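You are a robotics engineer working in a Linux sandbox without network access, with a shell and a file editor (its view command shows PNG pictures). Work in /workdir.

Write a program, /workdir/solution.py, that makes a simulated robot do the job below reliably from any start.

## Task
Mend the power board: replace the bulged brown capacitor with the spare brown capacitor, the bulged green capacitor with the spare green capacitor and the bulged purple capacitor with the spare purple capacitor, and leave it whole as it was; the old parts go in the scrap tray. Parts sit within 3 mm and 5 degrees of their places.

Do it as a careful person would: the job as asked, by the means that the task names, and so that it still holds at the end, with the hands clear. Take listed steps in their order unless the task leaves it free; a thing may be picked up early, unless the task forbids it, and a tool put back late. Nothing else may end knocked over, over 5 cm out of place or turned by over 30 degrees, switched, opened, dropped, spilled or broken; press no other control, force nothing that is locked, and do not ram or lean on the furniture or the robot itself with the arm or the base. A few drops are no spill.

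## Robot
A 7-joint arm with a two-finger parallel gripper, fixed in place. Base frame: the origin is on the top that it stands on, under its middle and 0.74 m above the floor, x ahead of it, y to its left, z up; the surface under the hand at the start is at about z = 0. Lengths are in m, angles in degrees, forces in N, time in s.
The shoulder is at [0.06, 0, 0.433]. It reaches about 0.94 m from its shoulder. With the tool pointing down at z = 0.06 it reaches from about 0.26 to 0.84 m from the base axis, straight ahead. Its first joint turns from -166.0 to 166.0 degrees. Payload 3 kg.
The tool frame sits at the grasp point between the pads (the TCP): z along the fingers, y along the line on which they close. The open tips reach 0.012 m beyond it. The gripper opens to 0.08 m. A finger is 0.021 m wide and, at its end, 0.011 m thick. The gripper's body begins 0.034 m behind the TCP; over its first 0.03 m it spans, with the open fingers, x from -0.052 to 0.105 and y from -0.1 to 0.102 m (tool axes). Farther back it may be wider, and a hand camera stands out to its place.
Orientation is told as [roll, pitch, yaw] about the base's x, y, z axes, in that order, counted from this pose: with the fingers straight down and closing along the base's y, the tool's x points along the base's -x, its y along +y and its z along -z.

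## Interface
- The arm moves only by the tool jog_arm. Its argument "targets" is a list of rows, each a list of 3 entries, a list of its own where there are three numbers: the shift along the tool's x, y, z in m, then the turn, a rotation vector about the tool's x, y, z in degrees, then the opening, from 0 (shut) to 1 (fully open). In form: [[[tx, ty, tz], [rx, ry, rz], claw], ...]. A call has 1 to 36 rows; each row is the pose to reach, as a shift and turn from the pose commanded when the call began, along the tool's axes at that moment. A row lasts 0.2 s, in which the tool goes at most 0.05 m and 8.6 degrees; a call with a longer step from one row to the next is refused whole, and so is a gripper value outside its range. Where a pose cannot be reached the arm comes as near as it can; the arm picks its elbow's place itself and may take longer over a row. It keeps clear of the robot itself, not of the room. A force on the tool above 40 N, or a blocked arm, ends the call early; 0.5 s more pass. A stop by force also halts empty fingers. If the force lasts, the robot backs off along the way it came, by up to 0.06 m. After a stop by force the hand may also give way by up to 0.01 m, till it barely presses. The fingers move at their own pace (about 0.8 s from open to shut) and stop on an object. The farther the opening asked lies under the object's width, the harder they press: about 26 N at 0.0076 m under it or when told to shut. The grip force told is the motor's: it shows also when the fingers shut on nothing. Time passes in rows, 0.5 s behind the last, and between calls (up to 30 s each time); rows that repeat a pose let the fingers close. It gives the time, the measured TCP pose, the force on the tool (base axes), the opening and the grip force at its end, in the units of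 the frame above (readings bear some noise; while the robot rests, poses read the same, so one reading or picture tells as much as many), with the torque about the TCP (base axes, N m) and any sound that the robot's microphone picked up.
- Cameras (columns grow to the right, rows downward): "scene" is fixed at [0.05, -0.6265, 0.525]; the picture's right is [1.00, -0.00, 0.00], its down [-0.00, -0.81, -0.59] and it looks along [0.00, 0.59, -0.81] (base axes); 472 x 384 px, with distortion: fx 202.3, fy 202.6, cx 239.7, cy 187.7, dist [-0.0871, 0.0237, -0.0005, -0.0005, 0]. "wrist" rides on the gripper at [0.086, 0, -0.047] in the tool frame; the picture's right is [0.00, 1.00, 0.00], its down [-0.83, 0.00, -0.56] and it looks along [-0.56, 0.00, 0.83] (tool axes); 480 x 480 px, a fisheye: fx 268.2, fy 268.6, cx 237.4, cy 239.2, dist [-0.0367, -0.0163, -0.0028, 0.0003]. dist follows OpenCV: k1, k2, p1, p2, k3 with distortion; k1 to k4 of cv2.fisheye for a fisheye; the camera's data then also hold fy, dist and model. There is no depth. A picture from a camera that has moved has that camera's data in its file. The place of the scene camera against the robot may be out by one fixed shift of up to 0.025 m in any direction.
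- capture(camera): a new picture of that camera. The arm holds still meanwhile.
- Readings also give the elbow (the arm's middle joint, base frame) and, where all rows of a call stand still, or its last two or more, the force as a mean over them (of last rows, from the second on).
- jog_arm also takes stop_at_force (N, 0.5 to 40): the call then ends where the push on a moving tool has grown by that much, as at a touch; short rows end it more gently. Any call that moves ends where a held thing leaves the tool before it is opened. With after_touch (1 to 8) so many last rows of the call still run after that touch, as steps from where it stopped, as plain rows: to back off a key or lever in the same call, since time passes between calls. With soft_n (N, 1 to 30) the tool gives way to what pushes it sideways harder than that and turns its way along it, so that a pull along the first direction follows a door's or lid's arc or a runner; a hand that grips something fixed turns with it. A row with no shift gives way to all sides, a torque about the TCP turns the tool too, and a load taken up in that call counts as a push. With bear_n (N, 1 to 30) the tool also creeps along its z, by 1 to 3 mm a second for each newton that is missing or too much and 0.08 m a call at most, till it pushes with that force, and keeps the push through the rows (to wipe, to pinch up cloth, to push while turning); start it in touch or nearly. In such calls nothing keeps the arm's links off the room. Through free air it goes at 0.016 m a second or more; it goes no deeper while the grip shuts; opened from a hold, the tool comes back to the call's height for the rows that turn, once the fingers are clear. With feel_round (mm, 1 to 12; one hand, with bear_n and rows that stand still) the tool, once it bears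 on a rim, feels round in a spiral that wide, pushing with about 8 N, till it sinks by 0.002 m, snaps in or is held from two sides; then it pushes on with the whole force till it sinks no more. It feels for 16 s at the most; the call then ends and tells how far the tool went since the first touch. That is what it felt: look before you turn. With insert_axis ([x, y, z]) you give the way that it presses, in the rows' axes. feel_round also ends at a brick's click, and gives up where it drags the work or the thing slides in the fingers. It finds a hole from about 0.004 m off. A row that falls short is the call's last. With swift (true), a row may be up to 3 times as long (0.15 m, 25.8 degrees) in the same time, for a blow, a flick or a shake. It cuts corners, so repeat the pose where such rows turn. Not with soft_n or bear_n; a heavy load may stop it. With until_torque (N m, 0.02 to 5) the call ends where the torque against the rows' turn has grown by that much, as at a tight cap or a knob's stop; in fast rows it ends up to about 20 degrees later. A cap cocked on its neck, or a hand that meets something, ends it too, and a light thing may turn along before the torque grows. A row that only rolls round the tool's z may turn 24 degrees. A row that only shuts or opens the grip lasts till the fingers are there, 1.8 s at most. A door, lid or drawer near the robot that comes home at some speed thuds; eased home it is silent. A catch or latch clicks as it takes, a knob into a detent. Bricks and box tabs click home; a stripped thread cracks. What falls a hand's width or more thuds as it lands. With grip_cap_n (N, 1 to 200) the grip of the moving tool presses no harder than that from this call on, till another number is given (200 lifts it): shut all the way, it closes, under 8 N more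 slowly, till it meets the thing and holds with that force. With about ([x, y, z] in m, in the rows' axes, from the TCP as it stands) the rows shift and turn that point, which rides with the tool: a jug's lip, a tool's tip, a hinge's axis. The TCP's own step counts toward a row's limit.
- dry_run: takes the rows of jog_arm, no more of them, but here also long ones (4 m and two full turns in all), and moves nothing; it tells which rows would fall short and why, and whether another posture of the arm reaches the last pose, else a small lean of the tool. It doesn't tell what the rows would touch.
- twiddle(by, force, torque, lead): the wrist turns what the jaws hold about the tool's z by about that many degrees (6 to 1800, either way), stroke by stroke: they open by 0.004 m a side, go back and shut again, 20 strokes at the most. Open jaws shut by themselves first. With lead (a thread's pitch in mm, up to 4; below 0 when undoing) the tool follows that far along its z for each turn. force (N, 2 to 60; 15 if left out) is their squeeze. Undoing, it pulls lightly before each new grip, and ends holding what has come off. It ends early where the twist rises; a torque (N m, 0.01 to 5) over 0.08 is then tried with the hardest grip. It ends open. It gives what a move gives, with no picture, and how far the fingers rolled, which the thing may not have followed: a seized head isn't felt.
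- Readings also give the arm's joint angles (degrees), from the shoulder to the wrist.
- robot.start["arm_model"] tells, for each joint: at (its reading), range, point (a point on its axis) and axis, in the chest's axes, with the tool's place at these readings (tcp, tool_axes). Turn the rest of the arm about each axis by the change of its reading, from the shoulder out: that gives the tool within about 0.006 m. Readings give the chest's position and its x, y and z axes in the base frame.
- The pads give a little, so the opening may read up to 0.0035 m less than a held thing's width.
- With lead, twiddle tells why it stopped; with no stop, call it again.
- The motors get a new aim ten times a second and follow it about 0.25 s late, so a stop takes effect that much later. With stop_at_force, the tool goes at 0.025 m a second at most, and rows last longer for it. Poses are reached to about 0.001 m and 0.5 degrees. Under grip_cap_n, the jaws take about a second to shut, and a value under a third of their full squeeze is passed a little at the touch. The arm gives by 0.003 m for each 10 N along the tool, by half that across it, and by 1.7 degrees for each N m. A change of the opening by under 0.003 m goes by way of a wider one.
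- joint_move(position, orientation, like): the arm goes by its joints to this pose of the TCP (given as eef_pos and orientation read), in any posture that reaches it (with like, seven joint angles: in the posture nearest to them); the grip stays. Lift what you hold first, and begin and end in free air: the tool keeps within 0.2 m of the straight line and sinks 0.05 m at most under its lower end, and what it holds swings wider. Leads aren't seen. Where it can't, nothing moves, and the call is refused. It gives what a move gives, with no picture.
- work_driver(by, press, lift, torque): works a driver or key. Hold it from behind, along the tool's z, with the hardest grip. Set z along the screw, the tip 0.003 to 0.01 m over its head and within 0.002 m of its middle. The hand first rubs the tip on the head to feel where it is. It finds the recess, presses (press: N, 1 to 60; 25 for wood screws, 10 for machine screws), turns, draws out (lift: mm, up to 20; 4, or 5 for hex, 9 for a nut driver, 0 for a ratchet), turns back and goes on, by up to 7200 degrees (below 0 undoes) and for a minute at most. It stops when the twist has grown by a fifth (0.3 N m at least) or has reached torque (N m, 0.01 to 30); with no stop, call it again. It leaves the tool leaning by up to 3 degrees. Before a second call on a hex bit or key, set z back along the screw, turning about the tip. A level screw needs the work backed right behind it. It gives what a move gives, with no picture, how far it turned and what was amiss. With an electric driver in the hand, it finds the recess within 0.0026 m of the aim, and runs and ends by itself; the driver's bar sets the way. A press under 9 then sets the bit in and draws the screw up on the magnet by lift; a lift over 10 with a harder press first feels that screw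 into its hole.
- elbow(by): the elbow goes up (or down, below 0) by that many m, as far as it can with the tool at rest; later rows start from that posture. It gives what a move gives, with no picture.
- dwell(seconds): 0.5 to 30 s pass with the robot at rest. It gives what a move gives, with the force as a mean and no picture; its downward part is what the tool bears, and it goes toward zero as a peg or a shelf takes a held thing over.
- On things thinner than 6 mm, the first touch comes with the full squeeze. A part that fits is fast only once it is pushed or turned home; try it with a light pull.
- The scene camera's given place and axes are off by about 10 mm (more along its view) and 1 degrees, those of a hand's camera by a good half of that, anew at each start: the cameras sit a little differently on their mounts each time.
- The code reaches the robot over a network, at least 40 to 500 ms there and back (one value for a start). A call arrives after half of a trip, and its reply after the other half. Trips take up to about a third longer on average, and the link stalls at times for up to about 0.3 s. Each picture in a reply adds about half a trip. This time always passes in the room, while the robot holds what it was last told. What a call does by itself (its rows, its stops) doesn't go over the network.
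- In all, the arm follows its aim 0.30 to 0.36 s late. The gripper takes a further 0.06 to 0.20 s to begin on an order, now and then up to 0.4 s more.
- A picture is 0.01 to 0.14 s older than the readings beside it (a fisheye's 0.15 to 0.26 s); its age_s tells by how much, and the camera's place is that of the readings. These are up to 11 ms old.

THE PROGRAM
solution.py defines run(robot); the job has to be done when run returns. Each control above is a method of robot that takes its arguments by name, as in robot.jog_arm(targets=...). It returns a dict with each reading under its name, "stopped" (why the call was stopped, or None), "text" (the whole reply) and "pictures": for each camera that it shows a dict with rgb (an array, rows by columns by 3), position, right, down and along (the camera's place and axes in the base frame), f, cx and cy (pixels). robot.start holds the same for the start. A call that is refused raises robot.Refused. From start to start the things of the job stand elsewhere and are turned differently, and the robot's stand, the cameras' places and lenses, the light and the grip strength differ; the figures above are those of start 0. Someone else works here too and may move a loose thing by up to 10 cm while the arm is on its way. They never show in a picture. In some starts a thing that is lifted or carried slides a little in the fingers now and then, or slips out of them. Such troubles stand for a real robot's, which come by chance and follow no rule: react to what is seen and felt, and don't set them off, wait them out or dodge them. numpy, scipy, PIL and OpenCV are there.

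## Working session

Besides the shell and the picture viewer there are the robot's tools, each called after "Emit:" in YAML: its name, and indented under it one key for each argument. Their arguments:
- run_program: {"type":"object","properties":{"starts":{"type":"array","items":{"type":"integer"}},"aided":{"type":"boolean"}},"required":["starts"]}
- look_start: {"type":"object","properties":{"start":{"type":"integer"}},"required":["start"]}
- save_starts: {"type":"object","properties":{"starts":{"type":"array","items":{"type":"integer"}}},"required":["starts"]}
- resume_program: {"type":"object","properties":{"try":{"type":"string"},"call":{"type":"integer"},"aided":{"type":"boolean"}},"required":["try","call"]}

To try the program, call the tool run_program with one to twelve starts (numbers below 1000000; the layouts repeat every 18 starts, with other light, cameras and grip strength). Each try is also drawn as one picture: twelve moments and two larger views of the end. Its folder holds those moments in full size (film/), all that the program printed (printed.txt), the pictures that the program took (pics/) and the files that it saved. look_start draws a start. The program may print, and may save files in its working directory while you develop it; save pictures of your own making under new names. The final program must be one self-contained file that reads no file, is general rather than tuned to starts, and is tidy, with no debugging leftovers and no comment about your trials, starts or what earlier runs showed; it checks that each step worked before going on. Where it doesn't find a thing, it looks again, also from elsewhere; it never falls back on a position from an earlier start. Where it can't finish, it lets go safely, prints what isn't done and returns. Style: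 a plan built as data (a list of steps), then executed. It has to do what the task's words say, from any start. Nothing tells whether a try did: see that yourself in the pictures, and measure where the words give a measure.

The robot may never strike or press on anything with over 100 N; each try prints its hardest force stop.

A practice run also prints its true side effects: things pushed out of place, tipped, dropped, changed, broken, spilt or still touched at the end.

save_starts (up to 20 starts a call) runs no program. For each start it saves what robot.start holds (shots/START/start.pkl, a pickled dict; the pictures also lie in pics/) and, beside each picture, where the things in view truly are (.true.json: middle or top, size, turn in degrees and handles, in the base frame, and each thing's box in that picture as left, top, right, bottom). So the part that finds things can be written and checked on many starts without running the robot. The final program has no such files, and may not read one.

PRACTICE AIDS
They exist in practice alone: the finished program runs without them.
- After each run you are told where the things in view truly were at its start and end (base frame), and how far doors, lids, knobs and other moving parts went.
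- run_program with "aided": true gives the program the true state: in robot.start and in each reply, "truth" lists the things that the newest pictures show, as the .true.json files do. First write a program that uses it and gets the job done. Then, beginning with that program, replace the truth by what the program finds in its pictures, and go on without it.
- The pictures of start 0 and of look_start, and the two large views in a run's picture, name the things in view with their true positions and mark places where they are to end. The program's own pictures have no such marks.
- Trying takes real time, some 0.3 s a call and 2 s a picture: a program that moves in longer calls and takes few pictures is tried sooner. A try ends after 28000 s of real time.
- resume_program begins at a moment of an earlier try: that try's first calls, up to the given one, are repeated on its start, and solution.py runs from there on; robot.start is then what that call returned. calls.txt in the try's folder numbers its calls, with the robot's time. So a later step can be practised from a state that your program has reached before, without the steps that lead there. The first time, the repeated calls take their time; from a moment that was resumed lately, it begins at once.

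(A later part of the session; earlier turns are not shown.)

```bash
cd /workdir/dev; cat s3_picture.py s4_find.py s5_caps.py
```

```text
# --------------------------------------------------------------------------- pictures

MAT_COLOUR = np.array([70.0, 97.0, 113.0])
SHADES = {  # the ranges of the red tint, of the blue tint and of brightness
    "mat": ((-0.45, -0.18), (0.04, 0.28), (12, 400)),
    "board": ((0.1, 0.75), (-4.0, -0.48), (30, 400)),
    "glare": ((0.02, 0.3), (-0.5, -0.12), (150, 400)),
    "foam": ((0.2, 0.52), (-0.06, 0.2), (70, 400)),
    "tray": ((0.55, 4.0), (-0.45, 0.2), (25, 400)),
    "paper": ((-0.12, 0.12), (-0.25, 0.06), (60, 400)),
    "metal": ((-0.15, 0.13), (-0.13, 0.15), (30, 400)),
    "brown": ((0.06, 0.62), (-0.35, 0.07), (8, 135)),
    "green": ((-2.0, -0.2), (-1.0, -0.1), (10, 400)),
    "purple": ((0.0, 1.0), (0.35, 2.0), (12, 400)),
}


def tint_of(colours):
    """Red and blue against green, on a log scale: what stays the same in light and shade."""
    logs = np.log(np.maximum(colours, 0) + 2.0)
    return logs[..., [0, 2]] - logs[..., 1:2]


class Camera:
    """A camera's lens, its colour cast and its pose on what carries it."""

    def __init__(self, data, carrier=(np.zeros(3), np.eye(3))):
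        self.focal, self.middle = np.array([data["f"], data["fy"]]), np.array([data["cx"], data["cy"]])
        self.distortion, self.fisheye = np.array(data["dist"], float), data["model"] == "fisheye"
        axes = Rotation.from_matrix(np.column_stack([data["right"], data["down"], data["along"]])).as_matrix()
        self.offset, self.axes = carrier[1].T @ (data["position"] - carrier[0]), carrier[1].T @ axes
        self.gain = None

    def pixels(self, points):
        """Where points given in the camera's own frame show."""
        sideways = np.hypot(points[..., 0], points[..., 1]) + 1e-12
        angle = np.arctan2(sideways, points[..., 2])
        if self.fisheye:
            radius = angle * np.polyval([*self.distortion[::-1], 1], np.minimum(angle, 1.3) ** 2)
        else:
            plain = np.tan(np.minimum(angle, 1.4))
            radius = plain * np.polyval([*self.distortion[[1, 0]], 1], np.minimum(plain, 1.7) ** 2)
        return points[..., :2] * (radius / sideways)[..., None] * self.focal + self.middle

    def rays(self, pixels):
        """The directions, in the camera's own frame, that pixels look along."""
        angles = np.linspace(0, 1.25, 400)
        radii = (self.pixels(np.column_stack([np.sin(angles), 0 * angles, np.cos(angles)])) - self.middle)[:, 0]
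        flat = (pixels - self.middle) / self.focal
        radius = np.linalg.norm(flat, axis=-1, keepdims=True) + 1e-12
        angle = np.interp(radius, radii / self.focal[0], angles)
        return np.concatenate([flat / radius * np.sin(angle), np.cos(angle)], -1)

    def balance(self, rgb):
        """Take out the colour cast, as told by the mat (the bluest large thing) in the camera's first picture."""
        if self.gain is None:
            smooth = cv2.blur(rgb, (5, 5))
            tint = tint_of(smooth[smooth[..., 1] > 30])
            blueness = tint[:, 1] - tint[:, 0]
            mat = tint[blueness > np.percentile(blueness, 97) - 0.15]
            red, blue = np.exp(tint_of(MAT_COLOUR) - np.median(mat, axis=0))
            self.gain = np.array([red, 1, blue], np.float32)
        return rgb * self.gain


class Picture:
    """A picture, with the tool's pose and the opening of the jaws if it is the hand camera's."""

    def __init__(self, rgb, camera, carrier=(np.zeros(3), np.eye(3)), opening=None):
        self.camera, self.carrier = camera, carrier
        self.rgb = camera.balance(np.asarray(rgb, np.float32))
        self.smooth = cv2.GaussianBlur(self.rgb, (0, 0), 0.7)
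        self.tint = tint_of(self.smooth).astype(np.float32)
        self.light, self.whiteness = self.smooth.max(-1), self.smooth.min(-1)
        self.grid = lattice(np.arange(rgb.shape[0]), np.arange(rgb.shape[1]))[..., ::-1]
        self.clear = np.ones(rgb.shape[:2], bool) if opening is None else self.beside_hand(opening)

    def beside_hand(self, opening):
        """The pixels that neither the rim of the lens nor the hand takes."""
        hidden = (np.linalg.norm(self.grid - self.camera.middle, axis=-1) > 1.0 * self.camera.focal[0]).astype(np.uint8)
        finger = fingers(opening)[:, :3]
        for side in (-1, 1):
            for depth in (0.01, 0.0, -0.02):
                part = finger[(finger[:, 1] * side > 0) & (np.abs(finger[:, 2] - depth + 0.002) < 0.0125)]
                cv2.fillConvexPoly(hidden, cv2.convexHull(self.pixels_on_tool(part).astype(np.int32)), 1)
        front = self.pixels_on_tool(spheres([0.018], np.linspace(-0.11, 0.11, 21), [-0.031], 0)[:, :3])
        cv2.fillPoly(hidden, [np.vstack([front, [[1000, 1000], [-500, 1000]]]).astype(np.int32)], 1)
        return cv2.dilate(hidden, np.ones((9, 9), np.uint8)) == 0

    @property
    def position(self):
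        return self.carrier[0] + self.carrier[1] @ self.camera.offset

    @property
    def axes(self):
        return self.carrier[1] @ self.camera.axes

    def pixels(self, points):
        return self.camera.pixels((points - self.position) @ self.axes)

    def pixels_on_tool(self, points):
        return self.camera.pixels((points - self.camera.offset) @ self.camera.axes)

    def on_plane(self, pixels, z):
        """The points at height z that the pixels show; far away for those that look too level."""
        rays = self.camera.rays(pixels) @ self.axes.T
        return self.position + rays * (z - self.position[2]) / np.minimum(rays[..., 2:], -1e-3)

    @staticmethod
    def read(image, pixels):
        """The values of an image at any pixel positions; 0 outside it."""
        flat = pixels.reshape(-1, 2).astype(np.float32)
        rows = np.pad(flat, ((0, -len(flat) % 1000), (0, 0))).reshape(-1, 1000, 2)
        values = cv2.remap(np.asarray(image, np.float32), rows, None, cv2.INTER_LINEAR)
        return values.reshape((-1,) + image.shape[2:])[:len(flat)].reshape(pixels.shape[:-1] + image.shape[2:])

    def sample(self, image, points):
        return self.read(image, self.pixels(points))

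    def shows(self, points):
        return self.sample(self.clear, points) > 0.99

    @lru_cache(maxsize=100)
    def mask(self, *shades):
        """The pixels that have one of these shades."""
        values = np.dstack([self.tint, self.light])
        inside = [cv2.inRange(values, *np.array(SHADES[shade], float).T) > 0 for shade in shades]
        return np.any(inside, axis=0) & self.clear


# --------------------------------------------------------------------------- finding the large things

@dataclass(frozen=True)
class Slab:
    """A thing with a level, oblong top.  Its rim shows best in the given mix of red, green and blue."""
    shade: str
    half: tuple
    top: float
    mix: tuple
    glossy: bool = False


BOARD = Slab("board", (0.0998, 0.0698), 0.0298, (1, 0, -1), glossy=True)
FOAM = Slab("foam", (0.065, 0.03), 0.013, (1, 0, 0))
TRAY = Slab("tray", (0.075, 0.055), 0.028, (1, -1, 0))
MAT = Slab("mat", (0.9, 0.33), 0.0, (-1, 0, 1))
LEAFLET_HALF, LEAFLET_HEIGHT = (0.21, 0.097), 0.265
CELL = 0.003


def plan_view(pictures, shade, points):
    """For each point, how many pictures show it in that shade, and how many show it at all."""
    matching, showing = np.zeros((2,) + points.shape[:-1])
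    for picture in pictures:
        pixels = picture.pixels(points)
        matching += picture.read(picture.mask(shade), pixels)
        showing += picture.read(picture.clear, pixels)
    return matching, showing


def rim_of(block, sides=((0, 1), (0, -1), (1, 1), (1, -1)), count=30):
    """Points along the sides (axis, sign) of a block's top, and the directions that lead out there."""
    outward = np.repeat([np.eye(3)[axis] * sign for axis, sign in sides], count, axis=0)
    along = np.cross(UP, outward) * np.tile(np.linspace(-0.9, 0.9, count), len(sides))[:, None]
    return block.world((outward + along) * [*block.half, 0]), outward @ turn("z", block.heading).T


def rim_hits(picture, slab, points, outward, reach):
    """Search across the expected rim for the true one: its pixels, their normals, and which were found."""
    pixels = picture.pixels(points)
    normals = (picture.pixels(points + 1e-3 * np.cross(UP, outward)) - pixels)[:, ::-1] * [1, -1]
    normals *= np.sign((normals * (picture.pixels(points + 1e-3 * outward) - pixels)).sum(1))[:, None]
    normals /= np.linalg.norm(normals, axis=1, keepdims=True) + 1e-12
    steps = np.arange(-reach - 2, reach + 2.01, 0.25)
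    lines = pixels[:, None] + normals[:, None] * steps[:, None]

    def beside(image, shift):
        return picture.read(image, lines + shift * normals[:, None])

    contrast = picture.rgb @ np.array(slab.mix, np.float32)
    inside = picture.mask(slab.shade, "glare") if slab.glossy else picture.mask(slab.shade)
    fall = beside(contrast, -1) - beside(contrast, 1)
    fitting = (beside(inside, -3) > 0.5) & (beside(inside, 3.5) < 0.5) & (beside(picture.clear, 5) > 0.99)
    best = np.argmax(fall * fitting * (np.abs(steps) <= reach), axis=1)[:, None]
    peak = np.take_along_axis(fall * fitting, best, 1)
    weight = np.maximum(fall - peak / 2, 0) * (np.abs(steps - steps[best]) <= 2) + 1e-9
    return pixels + normals * np.average(steps * np.ones_like(weight), 1, weight)[:, None], normals, peak[:, 0] > 10


def fit_rim(pictures, slab, block, reaches=(8, 3), calibrate=False, **rim):
    """Shift and turn a block onto the rim in the pictures, and with `calibrate` the camera on the hand too.

    Returns the block and, for each picture and side, how many points of the rim agree with it."""
    camera = pictures[0].camera
    offset, axes = camera.offset, camera.axes

    def placed(change):
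        if calibrate:
            camera.offset, camera.axes = offset + change[4:7] / 1000, axes @ turn_by(change[7:] / 4)
        return replace(block, centre=block.centre[:2] + change[:2] / 1000, heading=block.heading + change[2] / 2)

    def misses(change):
        points = rim_of(placed(change), **rim)[0]
        return np.array([(((picture.pixels(points) - pixels) * normals).sum(1) + np.tanh(change[3])) * found
                         for picture, (pixels, normals, found) in zip(pictures, hits)])

    change = np.zeros(10 if calibrate else 4)
    restraint = np.array([0.02, 0.02, 0.02, 1.5] + [0.03] * 6)[:len(change)]
    for reach in reaches:
        hits = [rim_hits(picture, slab, *rim_of(placed(change), **rim), reach) for picture in pictures]
        change = least_squares(lambda x: np.append(misses(x), x * restraint), change,
                               loss="soft_l1" if reach > 3 else "cauchy", f_scale=max(reach / 8, 0.3)).x
    agree = (np.abs(misses(change)) < 1) & np.array([found for _, _, found in hits])
    return placed(change), agree.reshape(len(pictures), -1, rim.get("count", 30)).sum(2)


def find_slab(pictures, slab):
    """The slab as a block, from the picture that shows it whole and best; None if none does."""
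    found = []
    for picture in pictures:
        mask = cv2.morphologyEx(picture.mask(slab.shade).astype(np.uint8), cv2.MORPH_CLOSE, np.ones((3, 3)))
        mask = cv2.morphologyEx(mask, cv2.MORPH_OPEN, np.ones((3, 3)))
        for contour in cv2.findContours(mask, cv2.RETR_EXTERNAL, cv2.CHAIN_APPROX_NONE)[0]:
            outline = picture.on_plane(contour[:, 0].astype(float), slab.top)[:, :2].astype(np.float32)
            centre, size, heading = cv2.minAreaRect(outline)
            misfit = np.abs(np.sort(size)[::-1] / 2 / slab.half - 1).max()
            if misfit < 0.2 and cv2.contourArea(outline) > 0.7 * size[0] * size[1]:
                block = Block(np.array(centre), heading + 90 * (size[0] < size[1]), slab.half, slab.top)
                points, outward = rim_of(block)
                around = (points + 0.035 * outward) * [1, 1, 0]
                if picture.sample(picture.mask("mat"), around).mean() > 0.3:
                    block, agree = fit_rim([picture], slab, block)
                    found.append((agree.sum() - 200 * misfit, block))
    return max(found, key=lambda entry: entry[0])[1] if found else None


def find_table(pictures):
    """The table as a block whose -y side is the front edge: the longest straight border of the mat."""
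    span = np.arange(-1.2, 1.2, 2 * CELL)
    points = lattice(span, span, [0.0])[:, :, 0]
    matching, showing = plan_view(pictures, "mat", points)
    parts, count = ndimage.label(ndimage.binary_opening(matching > 0.5, iterations=3))
    if not count:
        return None
    sizes = np.bincount(parts.ravel())[1:]
    mat = np.isin(parts, 1 + np.flatnonzero(sizes > 0.15 * sizes.max()))
    border = points[mat & ndimage.binary_dilation(~mat & (showing > 0.5)) & ndimage.binary_erosion(showing > 0.5)]
    lines = []
    for heading in np.arange(0, 360, 0.5):
        depth = border @ level(heading + 90)
        edge = np.percentile(depth, 2)
        lines.append(((np.abs(depth - edge - 0.004) < 0.008).sum() * (abs(edge) < 0.4), heading, edge))
    _, heading, edge = max(lines)
    along = np.sign((points[mat] @ level(heading)).mean()) * (MAT.half[0] - 0.2)
    return Block(level(heading) * along + level(heading + 90) * (edge + MAT.half[1]), heading, MAT.half, 0.0)


def table_cells(table):
    return table.world(lattice(*(np.arange(-half, half, CELL) for half in table.half), [0.0])[:, :, 0])


def find_leaflet(pictures, table):
    """The leaflet's footprint, from the long line on which its paper meets the mat."""
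    cells = table_cells(table)
    (mat, showing), (paper, _) = plan_view(pictures, "mat", cells), plan_view(pictures, "paper", cells)
    contrast = ((paper - mat) / np.maximum(showing, 1)).astype(np.float32)
    window = lattice(*[np.arange(-75, 76) * CELL] * 2)
    best = (0.3, None)
    for twist in np.arange(-30, 30.1, 1.5):
        along, behind = np.moveaxis(window @ turn("z", twist)[:2, :2], -1, 0)
        kernel = np.sign(behind) * (np.abs(behind) < 0.012) * (np.abs(along) < LEAFLET_HALF[0])
        score = cv2.filter2D(contrast, -1, kernel / np.abs(kernel).sum(), borderType=cv2.BORDER_CONSTANT)
        if score.max() > best[0]:
            heading, foot = table.heading + twist, cells[np.unravel_index(score.argmax(), score.shape)]
            best = (score.max(), Block(foot + level(heading + 90) * LEAFLET_HALF[1], heading, LEAFLET_HALF, LEAFLET_HEIGHT))
    return best[1]


# --------------------------------------------------------------------------- finding capacitors

@dataclass(frozen=True)
class Kind:
    """A type of capacitor, and the two sockets that the board has for it (board frame)."""
    colour: str
    radius: float
    length: float
    pitch: float
    sockets: tuple


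BROWN = Kind("brown", 0.009, 0.032, 0.0075, ((-0.030, -0.036), (-0.036, 0.009)))
GREEN = Kind("green", 0.008, 0.025, 0.0075, ((0.046, 0.002), (0.082, 0.002)))
PURPLE = Kind("purple", 0.0065, 0.021, 0.005, ((0.080, -0.036), (0.045, -0.036)))
KINDS = (BROWN, GREEN, PURPLE)
LEG = 0.006
BULGE = 0.0035
LID = 0.8
FOOT_ROUNDING = 0.0007
SURROUNDINGS = ("mat", "foam", "board", "tray")


def unit(vectors):
    return vectors / (np.linalg.norm(vectors, axis=-1, keepdims=True) + 1e-12)


def circle(bearings):
    return np.stack([np.cos(np.radians(bearings)), np.sin(np.radians(bearings)), 0.0 * bearings], -1)


def side_of(axis):
    """A level direction at right angles to the axis."""
    return unit(np.cross(axis, [1e-6, 0.0, 1.0]))


@dataclass
class Can:
    """A loose capacitor: its body's middle, the direction from legs to top and, if known, that of its stripe."""
    kind: Kind
    centre: np.ndarray
    axis: np.ndarray
    stripe: np.ndarray = None

    @property
    def top(self):
        return self.centre + self.axis * self.kind.length / 2

    @property
    def standing(self):
        return abs(self.axis[2]) > 0.85

    def block(self):
        radius, half = self.kind.radius, self.kind.length / 2
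        if self.standing:
            return Block(self.centre, 0.0, (radius, radius), self.centre[2] + half, rounding=radius)
        return Block(self.centre - self.axis * LEG / 2, heading_of(self.axis), (half + LEG / 2, radius),
                     self.centre[2] + radius + abs(self.axis[2]) * half)

    def outline(self, camera):
        """A mesh of points that fills the body's outline as seen from a camera's place."""
        sight = self.centre - camera
        across = unit(np.cross(self.axis, sight))
        deep = np.cross(self.axis, across) * np.sign(self.axis @ sight + 1e-9)
        angles = np.linspace(0, np.pi, 13)[:, None, None]
        ends = self.axis * self.kind.length / 2 + np.sin(angles) * deep * self.kind.radius
        return self.centre + np.cos(angles) * across * self.kind.radius + ends * np.linspace(-1, 1, 31)[:, None]

    def lid(self):
        """A mesh of points that fills the metal top."""
        across = side_of(self.axis)
        angles = np.linspace(0, np.pi, 9)[:, None, None]
        deep = np.sin(angles) * np.cross(self.axis, across) * np.linspace(-1, 1, 9)[:, None]
        return self.top + (np.cos(angles) * across + deep) * self.kind.radius * LID


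def mesh_sum(picture, image, mesh):
    """The sum of an image over the pixels that a mesh of points covers."""
    pixels = picture.pixels(mesh)
    one, other = pixels[1:, 1:] - pixels[:-1, :-1], pixels[1:, :-1] - pixels[:-1, 1:]
    areas = np.abs(one[..., 0] * other[..., 1] - one[..., 1] * other[..., 0]) / 2
    return (picture.read(image, (pixels[1:, 1:] + pixels[:-1, :-1]) / 2) * areas).sum()


@lru_cache(maxsize=30)
def evidence_for(picture, kind):
    """How well each pixel suits a body of this kind (-1 to 1), and how much better it suits its metal top."""
    around = picture.mask(*SURROUNDINGS)
    sleeve, grey = picture.mask(kind.colour) & ~picture.mask("foam"), picture.mask("metal")
    images = np.select([sleeve, around, grey], [1.0, -1.0, 0.3]), 0.7 * grey - 1.0 * sleeve
    return [cv2.GaussianBlur(image.astype(np.float32), (0, 0), 1.0) for image in images]


def blobs(mask):
    """The pixel positions of each patch in a mask, thin lines left out."""
    count, labels = cv2.connectedComponents(cv2.morphologyEx(mask.astype(np.uint8), cv2.MORPH_OPEN, np.ones((4, 4))))
    pixels = np.argwhere(labels)
    return [pixels[labels[labels > 0] == label, ::-1] for label in range(1, count)]


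def leads(pictures, kind, allowed, height=0.0):
    """Allowed places where something small lies on a surface of this height, the likeliest for the kind first."""
    found = []
    for picture in pictures:
        odd = picture.clear & ~picture.mask(*SURROUNDINGS)
        odd[odd] = allowed(picture.on_plane(picture.grid[odd], height))
        sleeve = picture.mask(kind.colour) & odd
        for pixels in blobs(odd) + blobs(sleeve):
            point = picture.on_plane(pixels.mean(0), height + kind.radius)
            scale = picture.camera.focal[0] / np.linalg.norm(point - picture.position)
            spread = np.sqrt(np.linalg.eigvalsh(np.cov(pixels.T))) / scale
            if spread[0] > 0.0016 and spread[1] < 0.025:
                share = sleeve[pixels[:, 1], pixels[:, 0]].sum() / (2 * kind.radius * kind.length * scale ** 2)
                found.append((0.1 + min(share, 1.0) * min(0.012 / spread[1], 1.0) ** 2, point))
    found.sort(key=lambda lead: -lead[0] - sum(merit for merit, point in found if apart(point, lead[1]) < 0.02))
    points = [point for _, point in found]
    return [point for k, point in enumerate(points) if all(apart(point, earlier) > 0.015 for earlier in points[:k])]


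def fit_can(pictures, guesses):
    """The body that covers its colours in the pictures best, and how well it does (1 at the most)."""
    evidence = [evidence_for(picture, guesses[0].kind) for picture in pictures]

    def score(can):
        return sum(mesh_sum(picture, body, can.outline(picture.position))
                   + (mesh_sum(picture, lid, can.lid()) if can.standing else 0.0)
                   for picture, (body, lid) in zip(pictures, evidence))

    def polished(can):
        def moved(change):
            shift = np.append(change[:2], change[3] * (len(pictures) > 1)) / 1000
            return replace(can, centre=can.centre + shift, axis=turn("z", 5 * change[2]) @ can.axis)

        result = minimize(lambda change: change[3] ** 2 - score(moved(change)), np.zeros(4), method="Nelder-Mead",
                          options=dict(initial_simplex=3 * np.eye(5, 4), xatol=0.1, fatol=0.5))
        return moved(result.x)

    ranked = sorted(guesses, key=score, reverse=True)
    lying, standing = ([can for can in ranked if can.standing == flag] for flag in (False, True))
    can = max(map(polished, lying[:2] + standing[:2]), key=score)
    area, sleeve = np.array([[mesh_sum(picture, image, can.outline(picture.position)) + 1e-3
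                              for image in (np.ones(body.shape), body > 0.6)]
                             for picture, (body, _) in zip(pictures, evidence)]).T
    return can, min(score(can) / area.sum(), 2.5 * (sleeve / (area + 1)).max())


def ways_to_rest(kind, picture, point, heights):
    """Bodies lying or standing on surfaces of these heights that would show where the point does."""
    pixel = picture.pixels(point)
    ways = [(kind.radius, level(heading)) for heading in range(0, 180, 20)] + [(kind.length / 2, UP)]
    return [Can(kind, picture.on_plane(pixel, height + rise), axis) for height in heights for rise, axis in ways]


def leg_evidence(pictures, can):
    """How clearly a pair of thin, bright legs shows beyond the end that the axis points away from."""
    side = side_of(can.axis)
    rolls = np.radians(np.arange(0, 180, 15))[:, None]
    pairs = (np.cos(rolls) * side + np.sin(rolls) * np.cross(can.axis, side)) * can.kind.pitch / 2
    reach = can.kind.length / 2 + np.linspace(0.0025, LEG - 0.0005, 4)[:, None]
    points = can.centre - can.axis * reach + np.stack([pairs, -pairs], 1)[:, :, None]
    total = 0.0
    for picture in pictures:
        red = np.log(picture.rgb[..., 0] + 15)
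        ridges = cv2.dilate(cv2.morphologyEx(red, cv2.MORPH_TOPHAT, np.ones((7, 7))), np.ones((3, 3)))
        total += np.sqrt(picture.sample(ridges, points).mean(2).prod(1))
    return total.max()


def right_way_round(pictures, can):
    """The same body with its axis towards its top."""
    ways = [can] if can.standing else [can, replace(can, axis=-can.axis)]
    return max(ways, key=lambda way: leg_evidence(pictures, way))


def stripe_of(pictures, can):
    """The direction from a capacitor's axis to its grey stripe; if none shows, towards the side that is not seen."""
    side = side_of(can.axis)
    normals = circle(np.arange(0, 360, 5)) @ np.array([side, np.cross(can.axis, side), can.axis])
    points = can.centre + normals[:, None] * can.kind.radius + np.outer(np.linspace(-0.2, 0.4, 13), can.axis) * can.kind.length
    chroma = np.median([np.linalg.norm(picture.sample(picture.tint, points), axis=-1) for picture in pictures], axis=2)
    facing = np.array([(unit(picture.position - points.mean(1)) * normals).sum(1) for picture in pictures])
    weights = np.maximum(facing - 0.35, 0) * [picture.shows(points).mean(1) for picture in pictures]
    sleeve = np.percentile(chroma[weights > 0], 75) if weights.any() else 1.0
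    greyness = (weights * np.clip((0.42 - chroma / sleeve) / 0.15, -1, 1)).sum(0)
    nearness = normals @ normals.T
    return normals[np.argmax(((nearness > 0.85) + 0.03 * nearness) @ greyness)]
```

```bash
cd /workdir/dev; cat s6_hand.py s7_bench.py s8_eyes.py
```

```text
# --------------------------------------------------------------------------- tops, stripes and holes

@dataclass
class Grip:
    """How a capacitor stands in the fingers, in the tool frame: the middle of its top, its lean about the line
    on which they close, and the bearing of its stripe."""
    kind: Kind
    top: np.ndarray
    lean: float = 0.0
    roll: float = 0.0
    measured: bool = False

    @property
    def axes(self):
        """Its own axes: x towards the stripe, z from the legs to the top."""
        return turn("y", self.lean) @ turn("z", self.roll) @ np.diag([1.0, -1.0, -1.0])

    def points(self, local):
        return self.top + local @ self.axes.T

    def tool_pose(self, foot, stripe):
        """The tool's pose that stands the body on `foot` with the stripe towards that heading."""
        axes = turn("z", stripe) @ self.axes.T
        return foot + self.kind.length * UP - axes @ self.top, axes


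def step_across(picture, image, pixels):
    """How an image's values fall from a pixel inside a curve, which runs round its middle, to one outside."""
    normals = unit(np.gradient(pixels, axis=0)[:, ::-1] * [1, -1])
    normals *= np.sign((normals * (pixels - pixels.mean(0))).sum())
    return picture.read(image, pixels - normals) - picture.read(image, pixels + normals)


def lid_contrast(picture, pixels):
    """How clearly a metal top ends at this closed curve, from 0 to about 1."""
    whiteness = picture.whiteness
    inside = picture.read(whiteness, (pixels + pixels.mean(0)) / 2).mean()
    return np.sqrt(np.maximum(step_across(picture, whiteness, pixels), 0) / (inside + 25)).mean()


def foot_contrast(picture, pixels):
    """How clearly the colour changes across this arc, from 0 to about 1."""
    change = np.linalg.norm(step_across(picture, np.sqrt(picture.smooth + 5), pixels), axis=1)
    return np.sqrt(change / 5).mean()


def best_of(score, grid, step):
    """The values that score best: the best of a grid, then polished."""
    start = np.array(max(grid, key=score), float)
    simplex = start + step * np.eye(len(start) + 1, len(start))
    return minimize(lambda values: -score(values), start, method="Nelder-Mead",
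                    options=dict(initial_simplex=simplex, xatol=0.02, fatol=1e-4)).x


def locate_grip(pictures, expected):
    """The place and lean of a held capacitor from the rims of its top and foot, and how clear its top is.

    One camera tells no depth, so the top is taken to have slid along the fingers only."""
    kind = expected.kind
    lid = circle(np.arange(30, 331, 10)) * kind.radius * LID
    foot = circle(np.arange(-55, 56, 5) + expected.roll) * (kind.radius - FOOT_ROUNDING) - kind.length * UP

    def moved(values):
        return replace(expected, top=expected.top + np.array([0, *values[:2]]) / 1000, lean=expected.lean + values[3])

    def contrast(measure, rim, values):
        points = moved(values).points(rim)
        return np.mean([measure(picture, picture.pixels_on_tool(points)) for picture in pictures])

    def clarity(values):
        return contrast(lid_contrast, lid * (1 + values[2] / 20), values)

    def top_score(values):
        return clarity(values) - 0.012 * np.sqrt(1 + (np.array(values) / [1.0, 2.0, 1.0, 2.0]) ** 2).sum()

    def whole_score(values):
        return top_score(values) + 0.5 * contrast(foot_contrast, foot, values)

    first = best_of(top_score, lattice([0], np.arange(-10, 14, 0.5), [0], [0]).reshape(-1, 4), 0.7)
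    values = best_of(whole_score, [[*first[:3], lean] for lean in np.arange(-25, 25.1, 1)], 0.7)
    return moved(values), clarity(values)


def cross_match(picture, grip, shift):
    """How well the dark lines on a held top agree with a cross at 45 degrees to the stripe (-1 to 1)."""
    radius = grip.kind.radius * LID
    middle, *arms = picture.pixels_on_tool(grip.points(np.vstack([np.zeros(3), circle(np.array([45, 135])) * radius])))
    arms = np.array(arms) - middle
    corner = np.round(middle).astype(int) - 25
    pixels = picture.grid[corner[1]:corner[1] + 51, corner[0]:corner[0] + 51].reshape(-1, 2)
    weights = np.clip((0.8 - np.linalg.norm((pixels - middle) @ np.linalg.inv(arms), axis=1)) / 0.15, 0, 1)
    pixels, weights = pixels[weights > 0], weights[weights > 0]
    gaps = (pixels - middle - shift) @ unit(arms[:, ::-1] * [1, -1]).T
    lines = np.exp(-gaps ** 2 / 1.6).max(1)
    x, y = ((pixels - middle) / 20).T
    shading = np.column_stack([x * 0 + 1, x, y, x * x, x * y, y * y]) * weights[:, None]
    both = np.column_stack([lines, -picture.rgb[pixels[:, 1], pixels[:, 0]].sum(1)]) * weights[:, None]
    both -= shading @ np.linalg.lstsq(shading, both, rcond=None)[0]
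    return float(unit(both[:, 0]) @ unit(both[:, 1]))


def find_roll(pictures, grip):
    """The grip with its stripe's bearing made exact by the cross on the top, and how well the cross shows."""
    def score(values):
        turned = replace(grip, roll=grip.roll + values[0])
        return np.mean([cross_match(picture, turned, np.array(values[1:]) / 5) for picture in pictures])

    values = best_of(score, lattice(np.arange(-42, 43, 6), [0], [-5, 0, 5]).reshape(-1, 3), 2.0)
    return replace(grip, roll=grip.roll + values[0]), score(values)


def lid_at(picture, kind, top):
    """For a capacitor that should stand with its top here: how far off the top shows and how clearly."""
    rim = circle(np.arange(0, 360, 10)) * kind.radius * LID

    def score(shift):
        return lid_contrast(picture, picture.pixels(top + np.append(shift, 0) / 1000 + rim))

    shift = best_of(score, lattice(*[np.arange(-6, 6.1, 1)] * 2).reshape(-1, 2), 0.5)
    return np.linalg.norm(shift) / 1000, score(shift)


def top_tint(pictures, kind, top):
    """The tint of a capacitor's top: grey on a sound one, rust red on a bulged one."""
    disc = top + circle(np.arange(0, 360, 30)) * np.array([0.15, 0.3, 0.45])[:, None, None] * kind.radius
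    tints = [picture.sample(picture.tint, disc).mean((0, 1)) for picture in pictures if picture.shows(disc).all()]
    return np.median(tints, axis=0) if tints else np.full(2, np.nan)


def find_holes(picture, middle, heading, pitch):
    """The middle of a pair of holes near where it should be, and how dark they are (0 to about 1)."""
    red = np.log(picture.smooth[..., 0] + 10)
    darkness = cv2.GaussianBlur(cv2.morphologyEx(red, cv2.MORPH_BLACKHAT, np.ones((13, 13))), (0, 0), 1.2)
    places = middle + lattice(*[np.arange(-25, 26) * 1e-4] * 2, [0.0]).reshape(-1, 3)
    holes = places + level(heading) * pitch / 2 * np.array([-1, 1])[:, None, None]
    scores = np.sqrt(picture.sample(darkness, holes).prod(0)) * picture.shows(holes).all(0)
    return places[scores.argmax()], scores.max()


# --------------------------------------------------------------------------- what stands on the table

BOARD_PARTS = [  # middle, half sizes and top of the base plate, the transformer, the heat sinks and the low parts
    ((0.0, 0.0), (0.112, 0.082), 0.007),
    ((0.004, 0.013), (0.017, 0.018), 0.057),
    ((0.0, 0.058), (0.08, 0.012), 0.063),
    ((-0.072, 0.0), (0.014, 0.052), 0.048),
]
TRAY_FLOOR = 0.004
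STORE_HEIGHT = 0.14


class Bench:
    """What has been seen on the table.  Until all large things are, the space under `ceiling` counts as taken."""

    def __init__(self):
        self.table = self.leaflet = None
        self.ceiling = LEAFLET_HEIGHT + 0.015
        self.slabs, self.loose, self.emptied = {}, {}, set()

    @property
    def inward(self):
        return self.table.heading + 90

    def from_edge(self, along, depth):
        """The point on the table this far along the front edge from the robot, and this far in from it."""
        foot = self.table.local(np.zeros(3))[0]
        return self.table.world(np.array([foot - np.sign(foot) * along, depth - self.table.half[1], 0.0]))

    def socket(self, kind, index):
        return self.slabs[BOARD].world(np.array([*kind.sockets[index], 0.0]))

    def things(self, ignoring=None):
        """Blocks for all that stands on the table, but for one loose capacitor or one socket's."""
        board, foam, tray, leaflet = self.slabs[BOARD], self.slabs[FOAM], self.slabs[TRAY], self.leaflet
        blocks = [board, foam, replace(foam, half=(0.07, 0.035), top=0.007)]
        blocks += [Block(board.world(np.array([*middle, 0])), board.heading, half, top) for middle, half, top in BOARD_PARTS]
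        blocks += [Block(self.socket(kind, index), 0.0, (kind.radius,) * 2, BOARD.top + kind.length + BULGE,
                         rounding=kind.radius)
                   for kind in KINDS for index in (0, 1) if (kind, index) not in self.emptied | {ignoring}]
        for x, y in ((1, 0), (-1, 0), (0, 1), (0, -1)):
            middle = np.array([x * (tray.half[0] - 0.002), y * (tray.half[1] - 0.002), 0])
            blocks.append(replace(tray, centre=tray.world(middle), half=np.where([x, y], 0.002, tray.half)))
        for share in np.arange(8) / 8:
            blocks.append(Block(leaflet.centre + level(leaflet.heading + 90) * share * leaflet.half[1], leaflet.heading,
                                (leaflet.half[0], leaflet.half[1] * (1 - share)), leaflet.top * (share + 0.1)))
        return blocks + [can.block() for name, can in self.loose.items() if name != ignoring]

    def surroundings(self):
        """Blocks for the table, the wall behind it, the door behind the robot and the bottles beside the leaflet."""
        back = self.table.local(self.leaflet.centre)[1] + self.table.half[1] if self.leaflet else 2 * self.table.half[1]
        return [self.table, Block(self.from_edge(0.7, back + 0.41), self.table.heading, (1.2, 0.3), 2.0),
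                Block(self.from_edge(-0.5, back + 0.26), self.table.heading, (0.5, 0.3), 2.0),
                Block(self.from_edge(1.1, back + 0.1), self.table.heading, (0.42, 0.17), STORE_HEIGHT)]

    def distance(self, points):
        gaps = [block.distance(points) for block in self.surroundings() + ([] if self.ceiling else self.things())]
        return np.min(gaps + ([points[..., 2] - self.ceiling] if self.ceiling else []), axis=0)

    def finger_room(self, pose, opening, ignoring):
        """The gap between the fingers and all but what they grasp and what they stand on."""
        points = pose[0] + fingers(opening)[:, :3] @ pose[1].T + 0.003 * UP
        return min(block.distance(points).min() for block in self.things(ignoring))

    def floor_under(self, point):
        """The height of what a loose thing at this place rests on."""
        floors = ((BOARD, BOARD.top), (FOAM, FOAM.top), (TRAY, TRAY_FLOOR))
        return max([height for slab, height in floors if self.slabs[slab].distance_in_plan(point) < 0], default=0.0)

    def rim_under(self, can):
        """If a capacitor stands with its legs wedged at the rim of the foam's tray, the way that rim runs; else None."""
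        foam = self.slabs[FOAM]
        outside = np.abs(foam.local(can.centre)) - foam.half
        if can.standing and -0.018 < outside.max() < 0.012:
            return level(foam.heading + 90 * outside.argmin())
        return None

    def within_reach(self, points):
        """Which points lie on the table between the robot, the leaflet and the end of the arm's reach."""
        ahead = points @ unit(self.from_edge(1.0, 0.0) - self.from_edge(0.0, 0.0))
        return ((self.table.distance_in_plan(points) < -0.002) & (ahead > 0.14) & (np.linalg.norm(points, axis=-1) < 0.88)
                & (self.leaflet.local(points)[..., 1] < -self.leaflet.half[1] - 0.005)
                & (ROBOT_STAND[0].distance_in_plan(points) > 0.01))

    def on_open_table(self, points):
        return (self.within_reach(points) & (self.slabs[BOARD].distance_in_plan(points) > 0.018)
                & (self.slabs[TRAY].distance_in_plan(points) > 0))


# --------------------------------------------------------------------------- looking

ALL_ROUND = np.arange(0, 360, 45)
WELL_SEEN = 0.3
OLD, SPARE = "bulged", "spare"


class Eyes:
    """Takes the pictures and keeps the bench up to date with them."""

    def __init__(self, robot, arm, bench):
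        self.robot, self.arm, self.bench = robot, arm, bench
        self.camera = Camera(robot.start["pictures"]["wrist"], arm.pose)
        self.overview = []

    def picture(self):
        self.arm.rest()
        rgb = self.robot.capture(camera="wrist")["pictures"]["wrist"]["rgb"]
        return Picture(rgb, self.camera, self.arm.pose, self.arm.opening)

    def look(self, target, distance, tilt, headings=ALL_ROUND):
        """A list with a picture of the target from one of the headings; empty if the arm gets to none."""
        sight = self.camera.offset + self.camera.axes[:, 2] * distance
        ways = [(0.0, [(target - axes @ sight, axes)]) for axes in (hand_axes(heading, tilt) for heading in headings)]
        try:
            self.arm.reach(ways)
        except NoWay:
            return []
        return [self.picture()]

    def survey(self, shift=0.0):
        """Three pictures from high above the working part of the table."""
        targets = [self.bench.from_edge(along + shift, 0.2 - shift / 2) for along in (0.48, 0.3, 0.68)]
        self.overview = [picture for target in targets
                         for picture in self.look(target, 0.45, 28, heading_of(target) + np.arange(90, 271, 45))]
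        return self.overview

    # ---- the large things

    def find_large_things(self, pictures):
        bench = self.bench
        bench.table = find_table(pictures) or bench.table
        bench.table = fit_rim(pictures, MAT, bench.table, sides=((1, -1),), count=120)[0]
        bench.leaflet = find_leaflet(pictures, bench.table) or bench.leaflet
        for slab in (BOARD, FOAM, TRAY):
            block = find_slab(pictures, slab)
            if block:
                bench.slabs[slab] = block
        return bench.leaflet is not None and len(bench.slabs) == 3

    def board_views(self, wishes=((0.25, 34, 180), (0.2, 15, 270), (0.19, 20, 90), (0.2, 0, 0), (0.17, 10, 200))):
        board = self.bench.slabs[BOARD]
        return [picture for distance, tilt, heading in wishes
                for picture in self.look(board.world(np.zeros(3)), distance, tilt,
                                         board.heading + heading + np.array([0, -20, 20]))]

    def orient_board(self, pictures):
        """Tell the board's two ends apart by where its capacitors stand."""
        def standing(board):
            return sum(top_tint(pictures, kind, board.world(np.array([*socket, kind.length])))[1] > -0.42
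                       for kind in KINDS for socket in kind.sockets)

        board = self.bench.slabs[BOARD]
        self.bench.slabs[BOARD] = max(board, replace(board, heading=board.heading + 180), key=standing)

    def track(self, slab, picture):
        """Follow a slab that should be about where it was; tell whether it is."""
        block = self.bench.slabs[slab]
        if slab is TRAY:
            floor = replace(block, half=np.array(TRAY.half) - 0.008, top=TRAY_FLOOR)
            return picture.sample(picture.mask("mat"), rim_of(floor)[0]).mean() < 0.1
        fitted, agree = fit_rim([picture], slab, block)
        if agree.reshape(2, 2).sum(1).min() >= 7:
            block = fitted
        points, outward = rim_of(block)
        astray = (picture.sample(picture.mask(slab.shade), points + 0.007 * outward)
                  + picture.sample(picture.mask("mat"), points - 0.005 * outward))
        there = agree.sum() >= 15 and astray.sum() < 14
        if there:
            self.bench.slabs[slab] = block
        return there

    def track_edge(self, point):
        """Correct the table's front edge by what the camera shows of it near a point; return the shift."""
        picture, table, outward = self.picture(), self.bench.table, -level(self.bench.inward)
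        points = point + np.outer(np.linspace(-0.08, 0.08, 30), level(table.heading))
        pixels, _, found = rim_hits(picture, MAT, points, np.tile(outward, (30, 1)), 50)
        shifts = (picture.on_plane(pixels[found], 0.0) - points[found]) @ outward
        if len(shifts) < 8 or (np.abs(shifts - np.median(shifts)) < 0.003).sum() < 8:
            raise Setback("the table's edge does not show")
        shift = outward * np.median(shifts)
        self.bench.table = replace(table, centre=table.centre[:2] + shift[:2])
        return shift

    def find_again(self, slab):
        """Look for a slab that is no longer where it was."""
        last = self.bench.slabs[slab]
        for shift in (None, 0.0, 0.08):
            pictures = self.look(last.world(np.zeros(3)), 0.32, 28) if shift is None else self.survey(shift)
            block = find_slab(pictures, slab)
            if block:
                self.bench.slabs[slab] = replace(block, heading=last.heading + wrap(block.heading - last.heading, 180))
                if slab is BOARD:
                    self.orient_board(pictures)
                return
        raise Setback(f"the {slab.shade} is not to be seen")

    # ---- loose capacitors

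    def could_be(self, name, can, in_tray):
        """Whether a body is none of the known ones of its colour."""
        bench, kind = self.bench, can.kind
        known = [other.centre for key, other in bench.loose.items() if key != name and other.kind == kind]
        known += [bench.socket(kind, index) for index in (0, 1) if (kind, index) not in bench.emptied]
        return (bench.within_reach(can.centre) and (in_tray or bench.slabs[TRAY].distance_in_plan(can.centre) > 0)
                and all(apart(can.centre, place) > 1.6 * kind.radius for place in known))

    def inspect(self, name, point, in_tray=False):
        """Look closely, from above and from aside, for a capacitor near a point; None if it isn't there."""
        bench, kind = self.bench, name[1]
        floor = bench.floor_under(point)
        pictures = self.look(at_height(point, floor), 0.18, 34) or self.look(at_height(point, floor), 0.22, 15)
        nearby = leads(pictures, kind, lambda points: bench.within_reach(points) & (apart(points, point) < 0.13), floor)
        nearby = [lead for lead in nearby if self.could_be(name, Can(kind, lead, UP), in_tray)][:4]
        if not nearby:
            return None
        pictures += self.look(nearby[0], 0.15, 5, heading_of(self.arm.axes[:, 0]) + np.array([90, -90, 45, -45, 0]))
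        for lead in nearby:
            showing = [picture for picture in pictures if picture.shows(lead)] or pictures[:1]
            heights = {bench.floor_under(lead + level(heading) * 0.015) for heading in ALL_ROUND}
            can, quality = fit_can(showing, ways_to_rest(kind, pictures[0], lead, heights))
            if quality > WELL_SEEN and self.could_be(name, can, in_tray):
                return right_way_round(showing, can)
        return None

    def places_to_search(self, kind, near):
        """Where to look for a loose capacitor: first where it was, then wherever fresh overviews show something."""
        bench = self.bench
        yield from [near] if near is not None else leads(self.overview, kind, bench.on_open_table)[:2]
        for shift in (0.0, 0.08):
            yield from leads(self.survey(shift), kind, bench.on_open_table)[:3]
            yield from (bench.slabs[slab].world(np.zeros(3)) for slab in (BOARD, TRAY))

    def find_loose(self, name, near=None):
        self.bench.loose.pop(name, None)
        for count, point in enumerate(self.places_to_search(name[1], near)):
            can = self.inspect(name, point, in_tray=name[0] == OLD or count > 3)
            if can:
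                self.bench.loose[name] = can
                return can
        raise Lost(f"the {name[0]} {name[1].colour} capacitor is not to be seen")

    def from_aside(self, can, heading):
        """A list with a picture of a capacitor's side, from as low as the arm gets."""
        headings = heading + np.array([0, -25, 25])
        return self.look(can.centre, 0.15, -20, headings) or self.look(can.centre, 0.14, -3, headings)

    def find_stripe(self, name):
        """Look at a loose capacitor from its sides for the stripe that marks its negative leg."""
        can = self.bench.loose[name]
        headings = heading_of(side_of(can.axis)) + np.array([0, 120, 240] if can.standing else [0, 180])
        pictures = [picture for heading in headings for picture in self.from_aside(can, heading)]
        seen = pictures and self.confirm(name, pictures)
        if seen:
            seen.stripe = stripe_of(pictures, seen)
        return seen

    def stripe_points(self, can, heading):
        """Whether the stripe of a standing capacitor is towards this heading rather than away from it."""
        pictures = []
        for side in (heading, heading + 180):
            pictures += self.from_aside(can, side)
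            if pictures and stripe_of(pictures, can) @ level(heading) > 0.7:
                return True
        return not pictures or stripe_of(pictures, can) @ level(heading) > 0

    def confirm(self, name, pictures=None):
        """Check, unless pictures are given from where the hand is, that a loose capacitor still lies where it did; None if not."""
        can = self.bench.loose[name]
        seen, quality = fit_can(pictures or [self.picture()], [can])
        if quality < WELL_SEEN or apart(seen.centre, can.centre) > 0.008 or seen.axis @ can.axis < 0.94:
            return None
        self.bench.loose[name] = seen
        return seen
```

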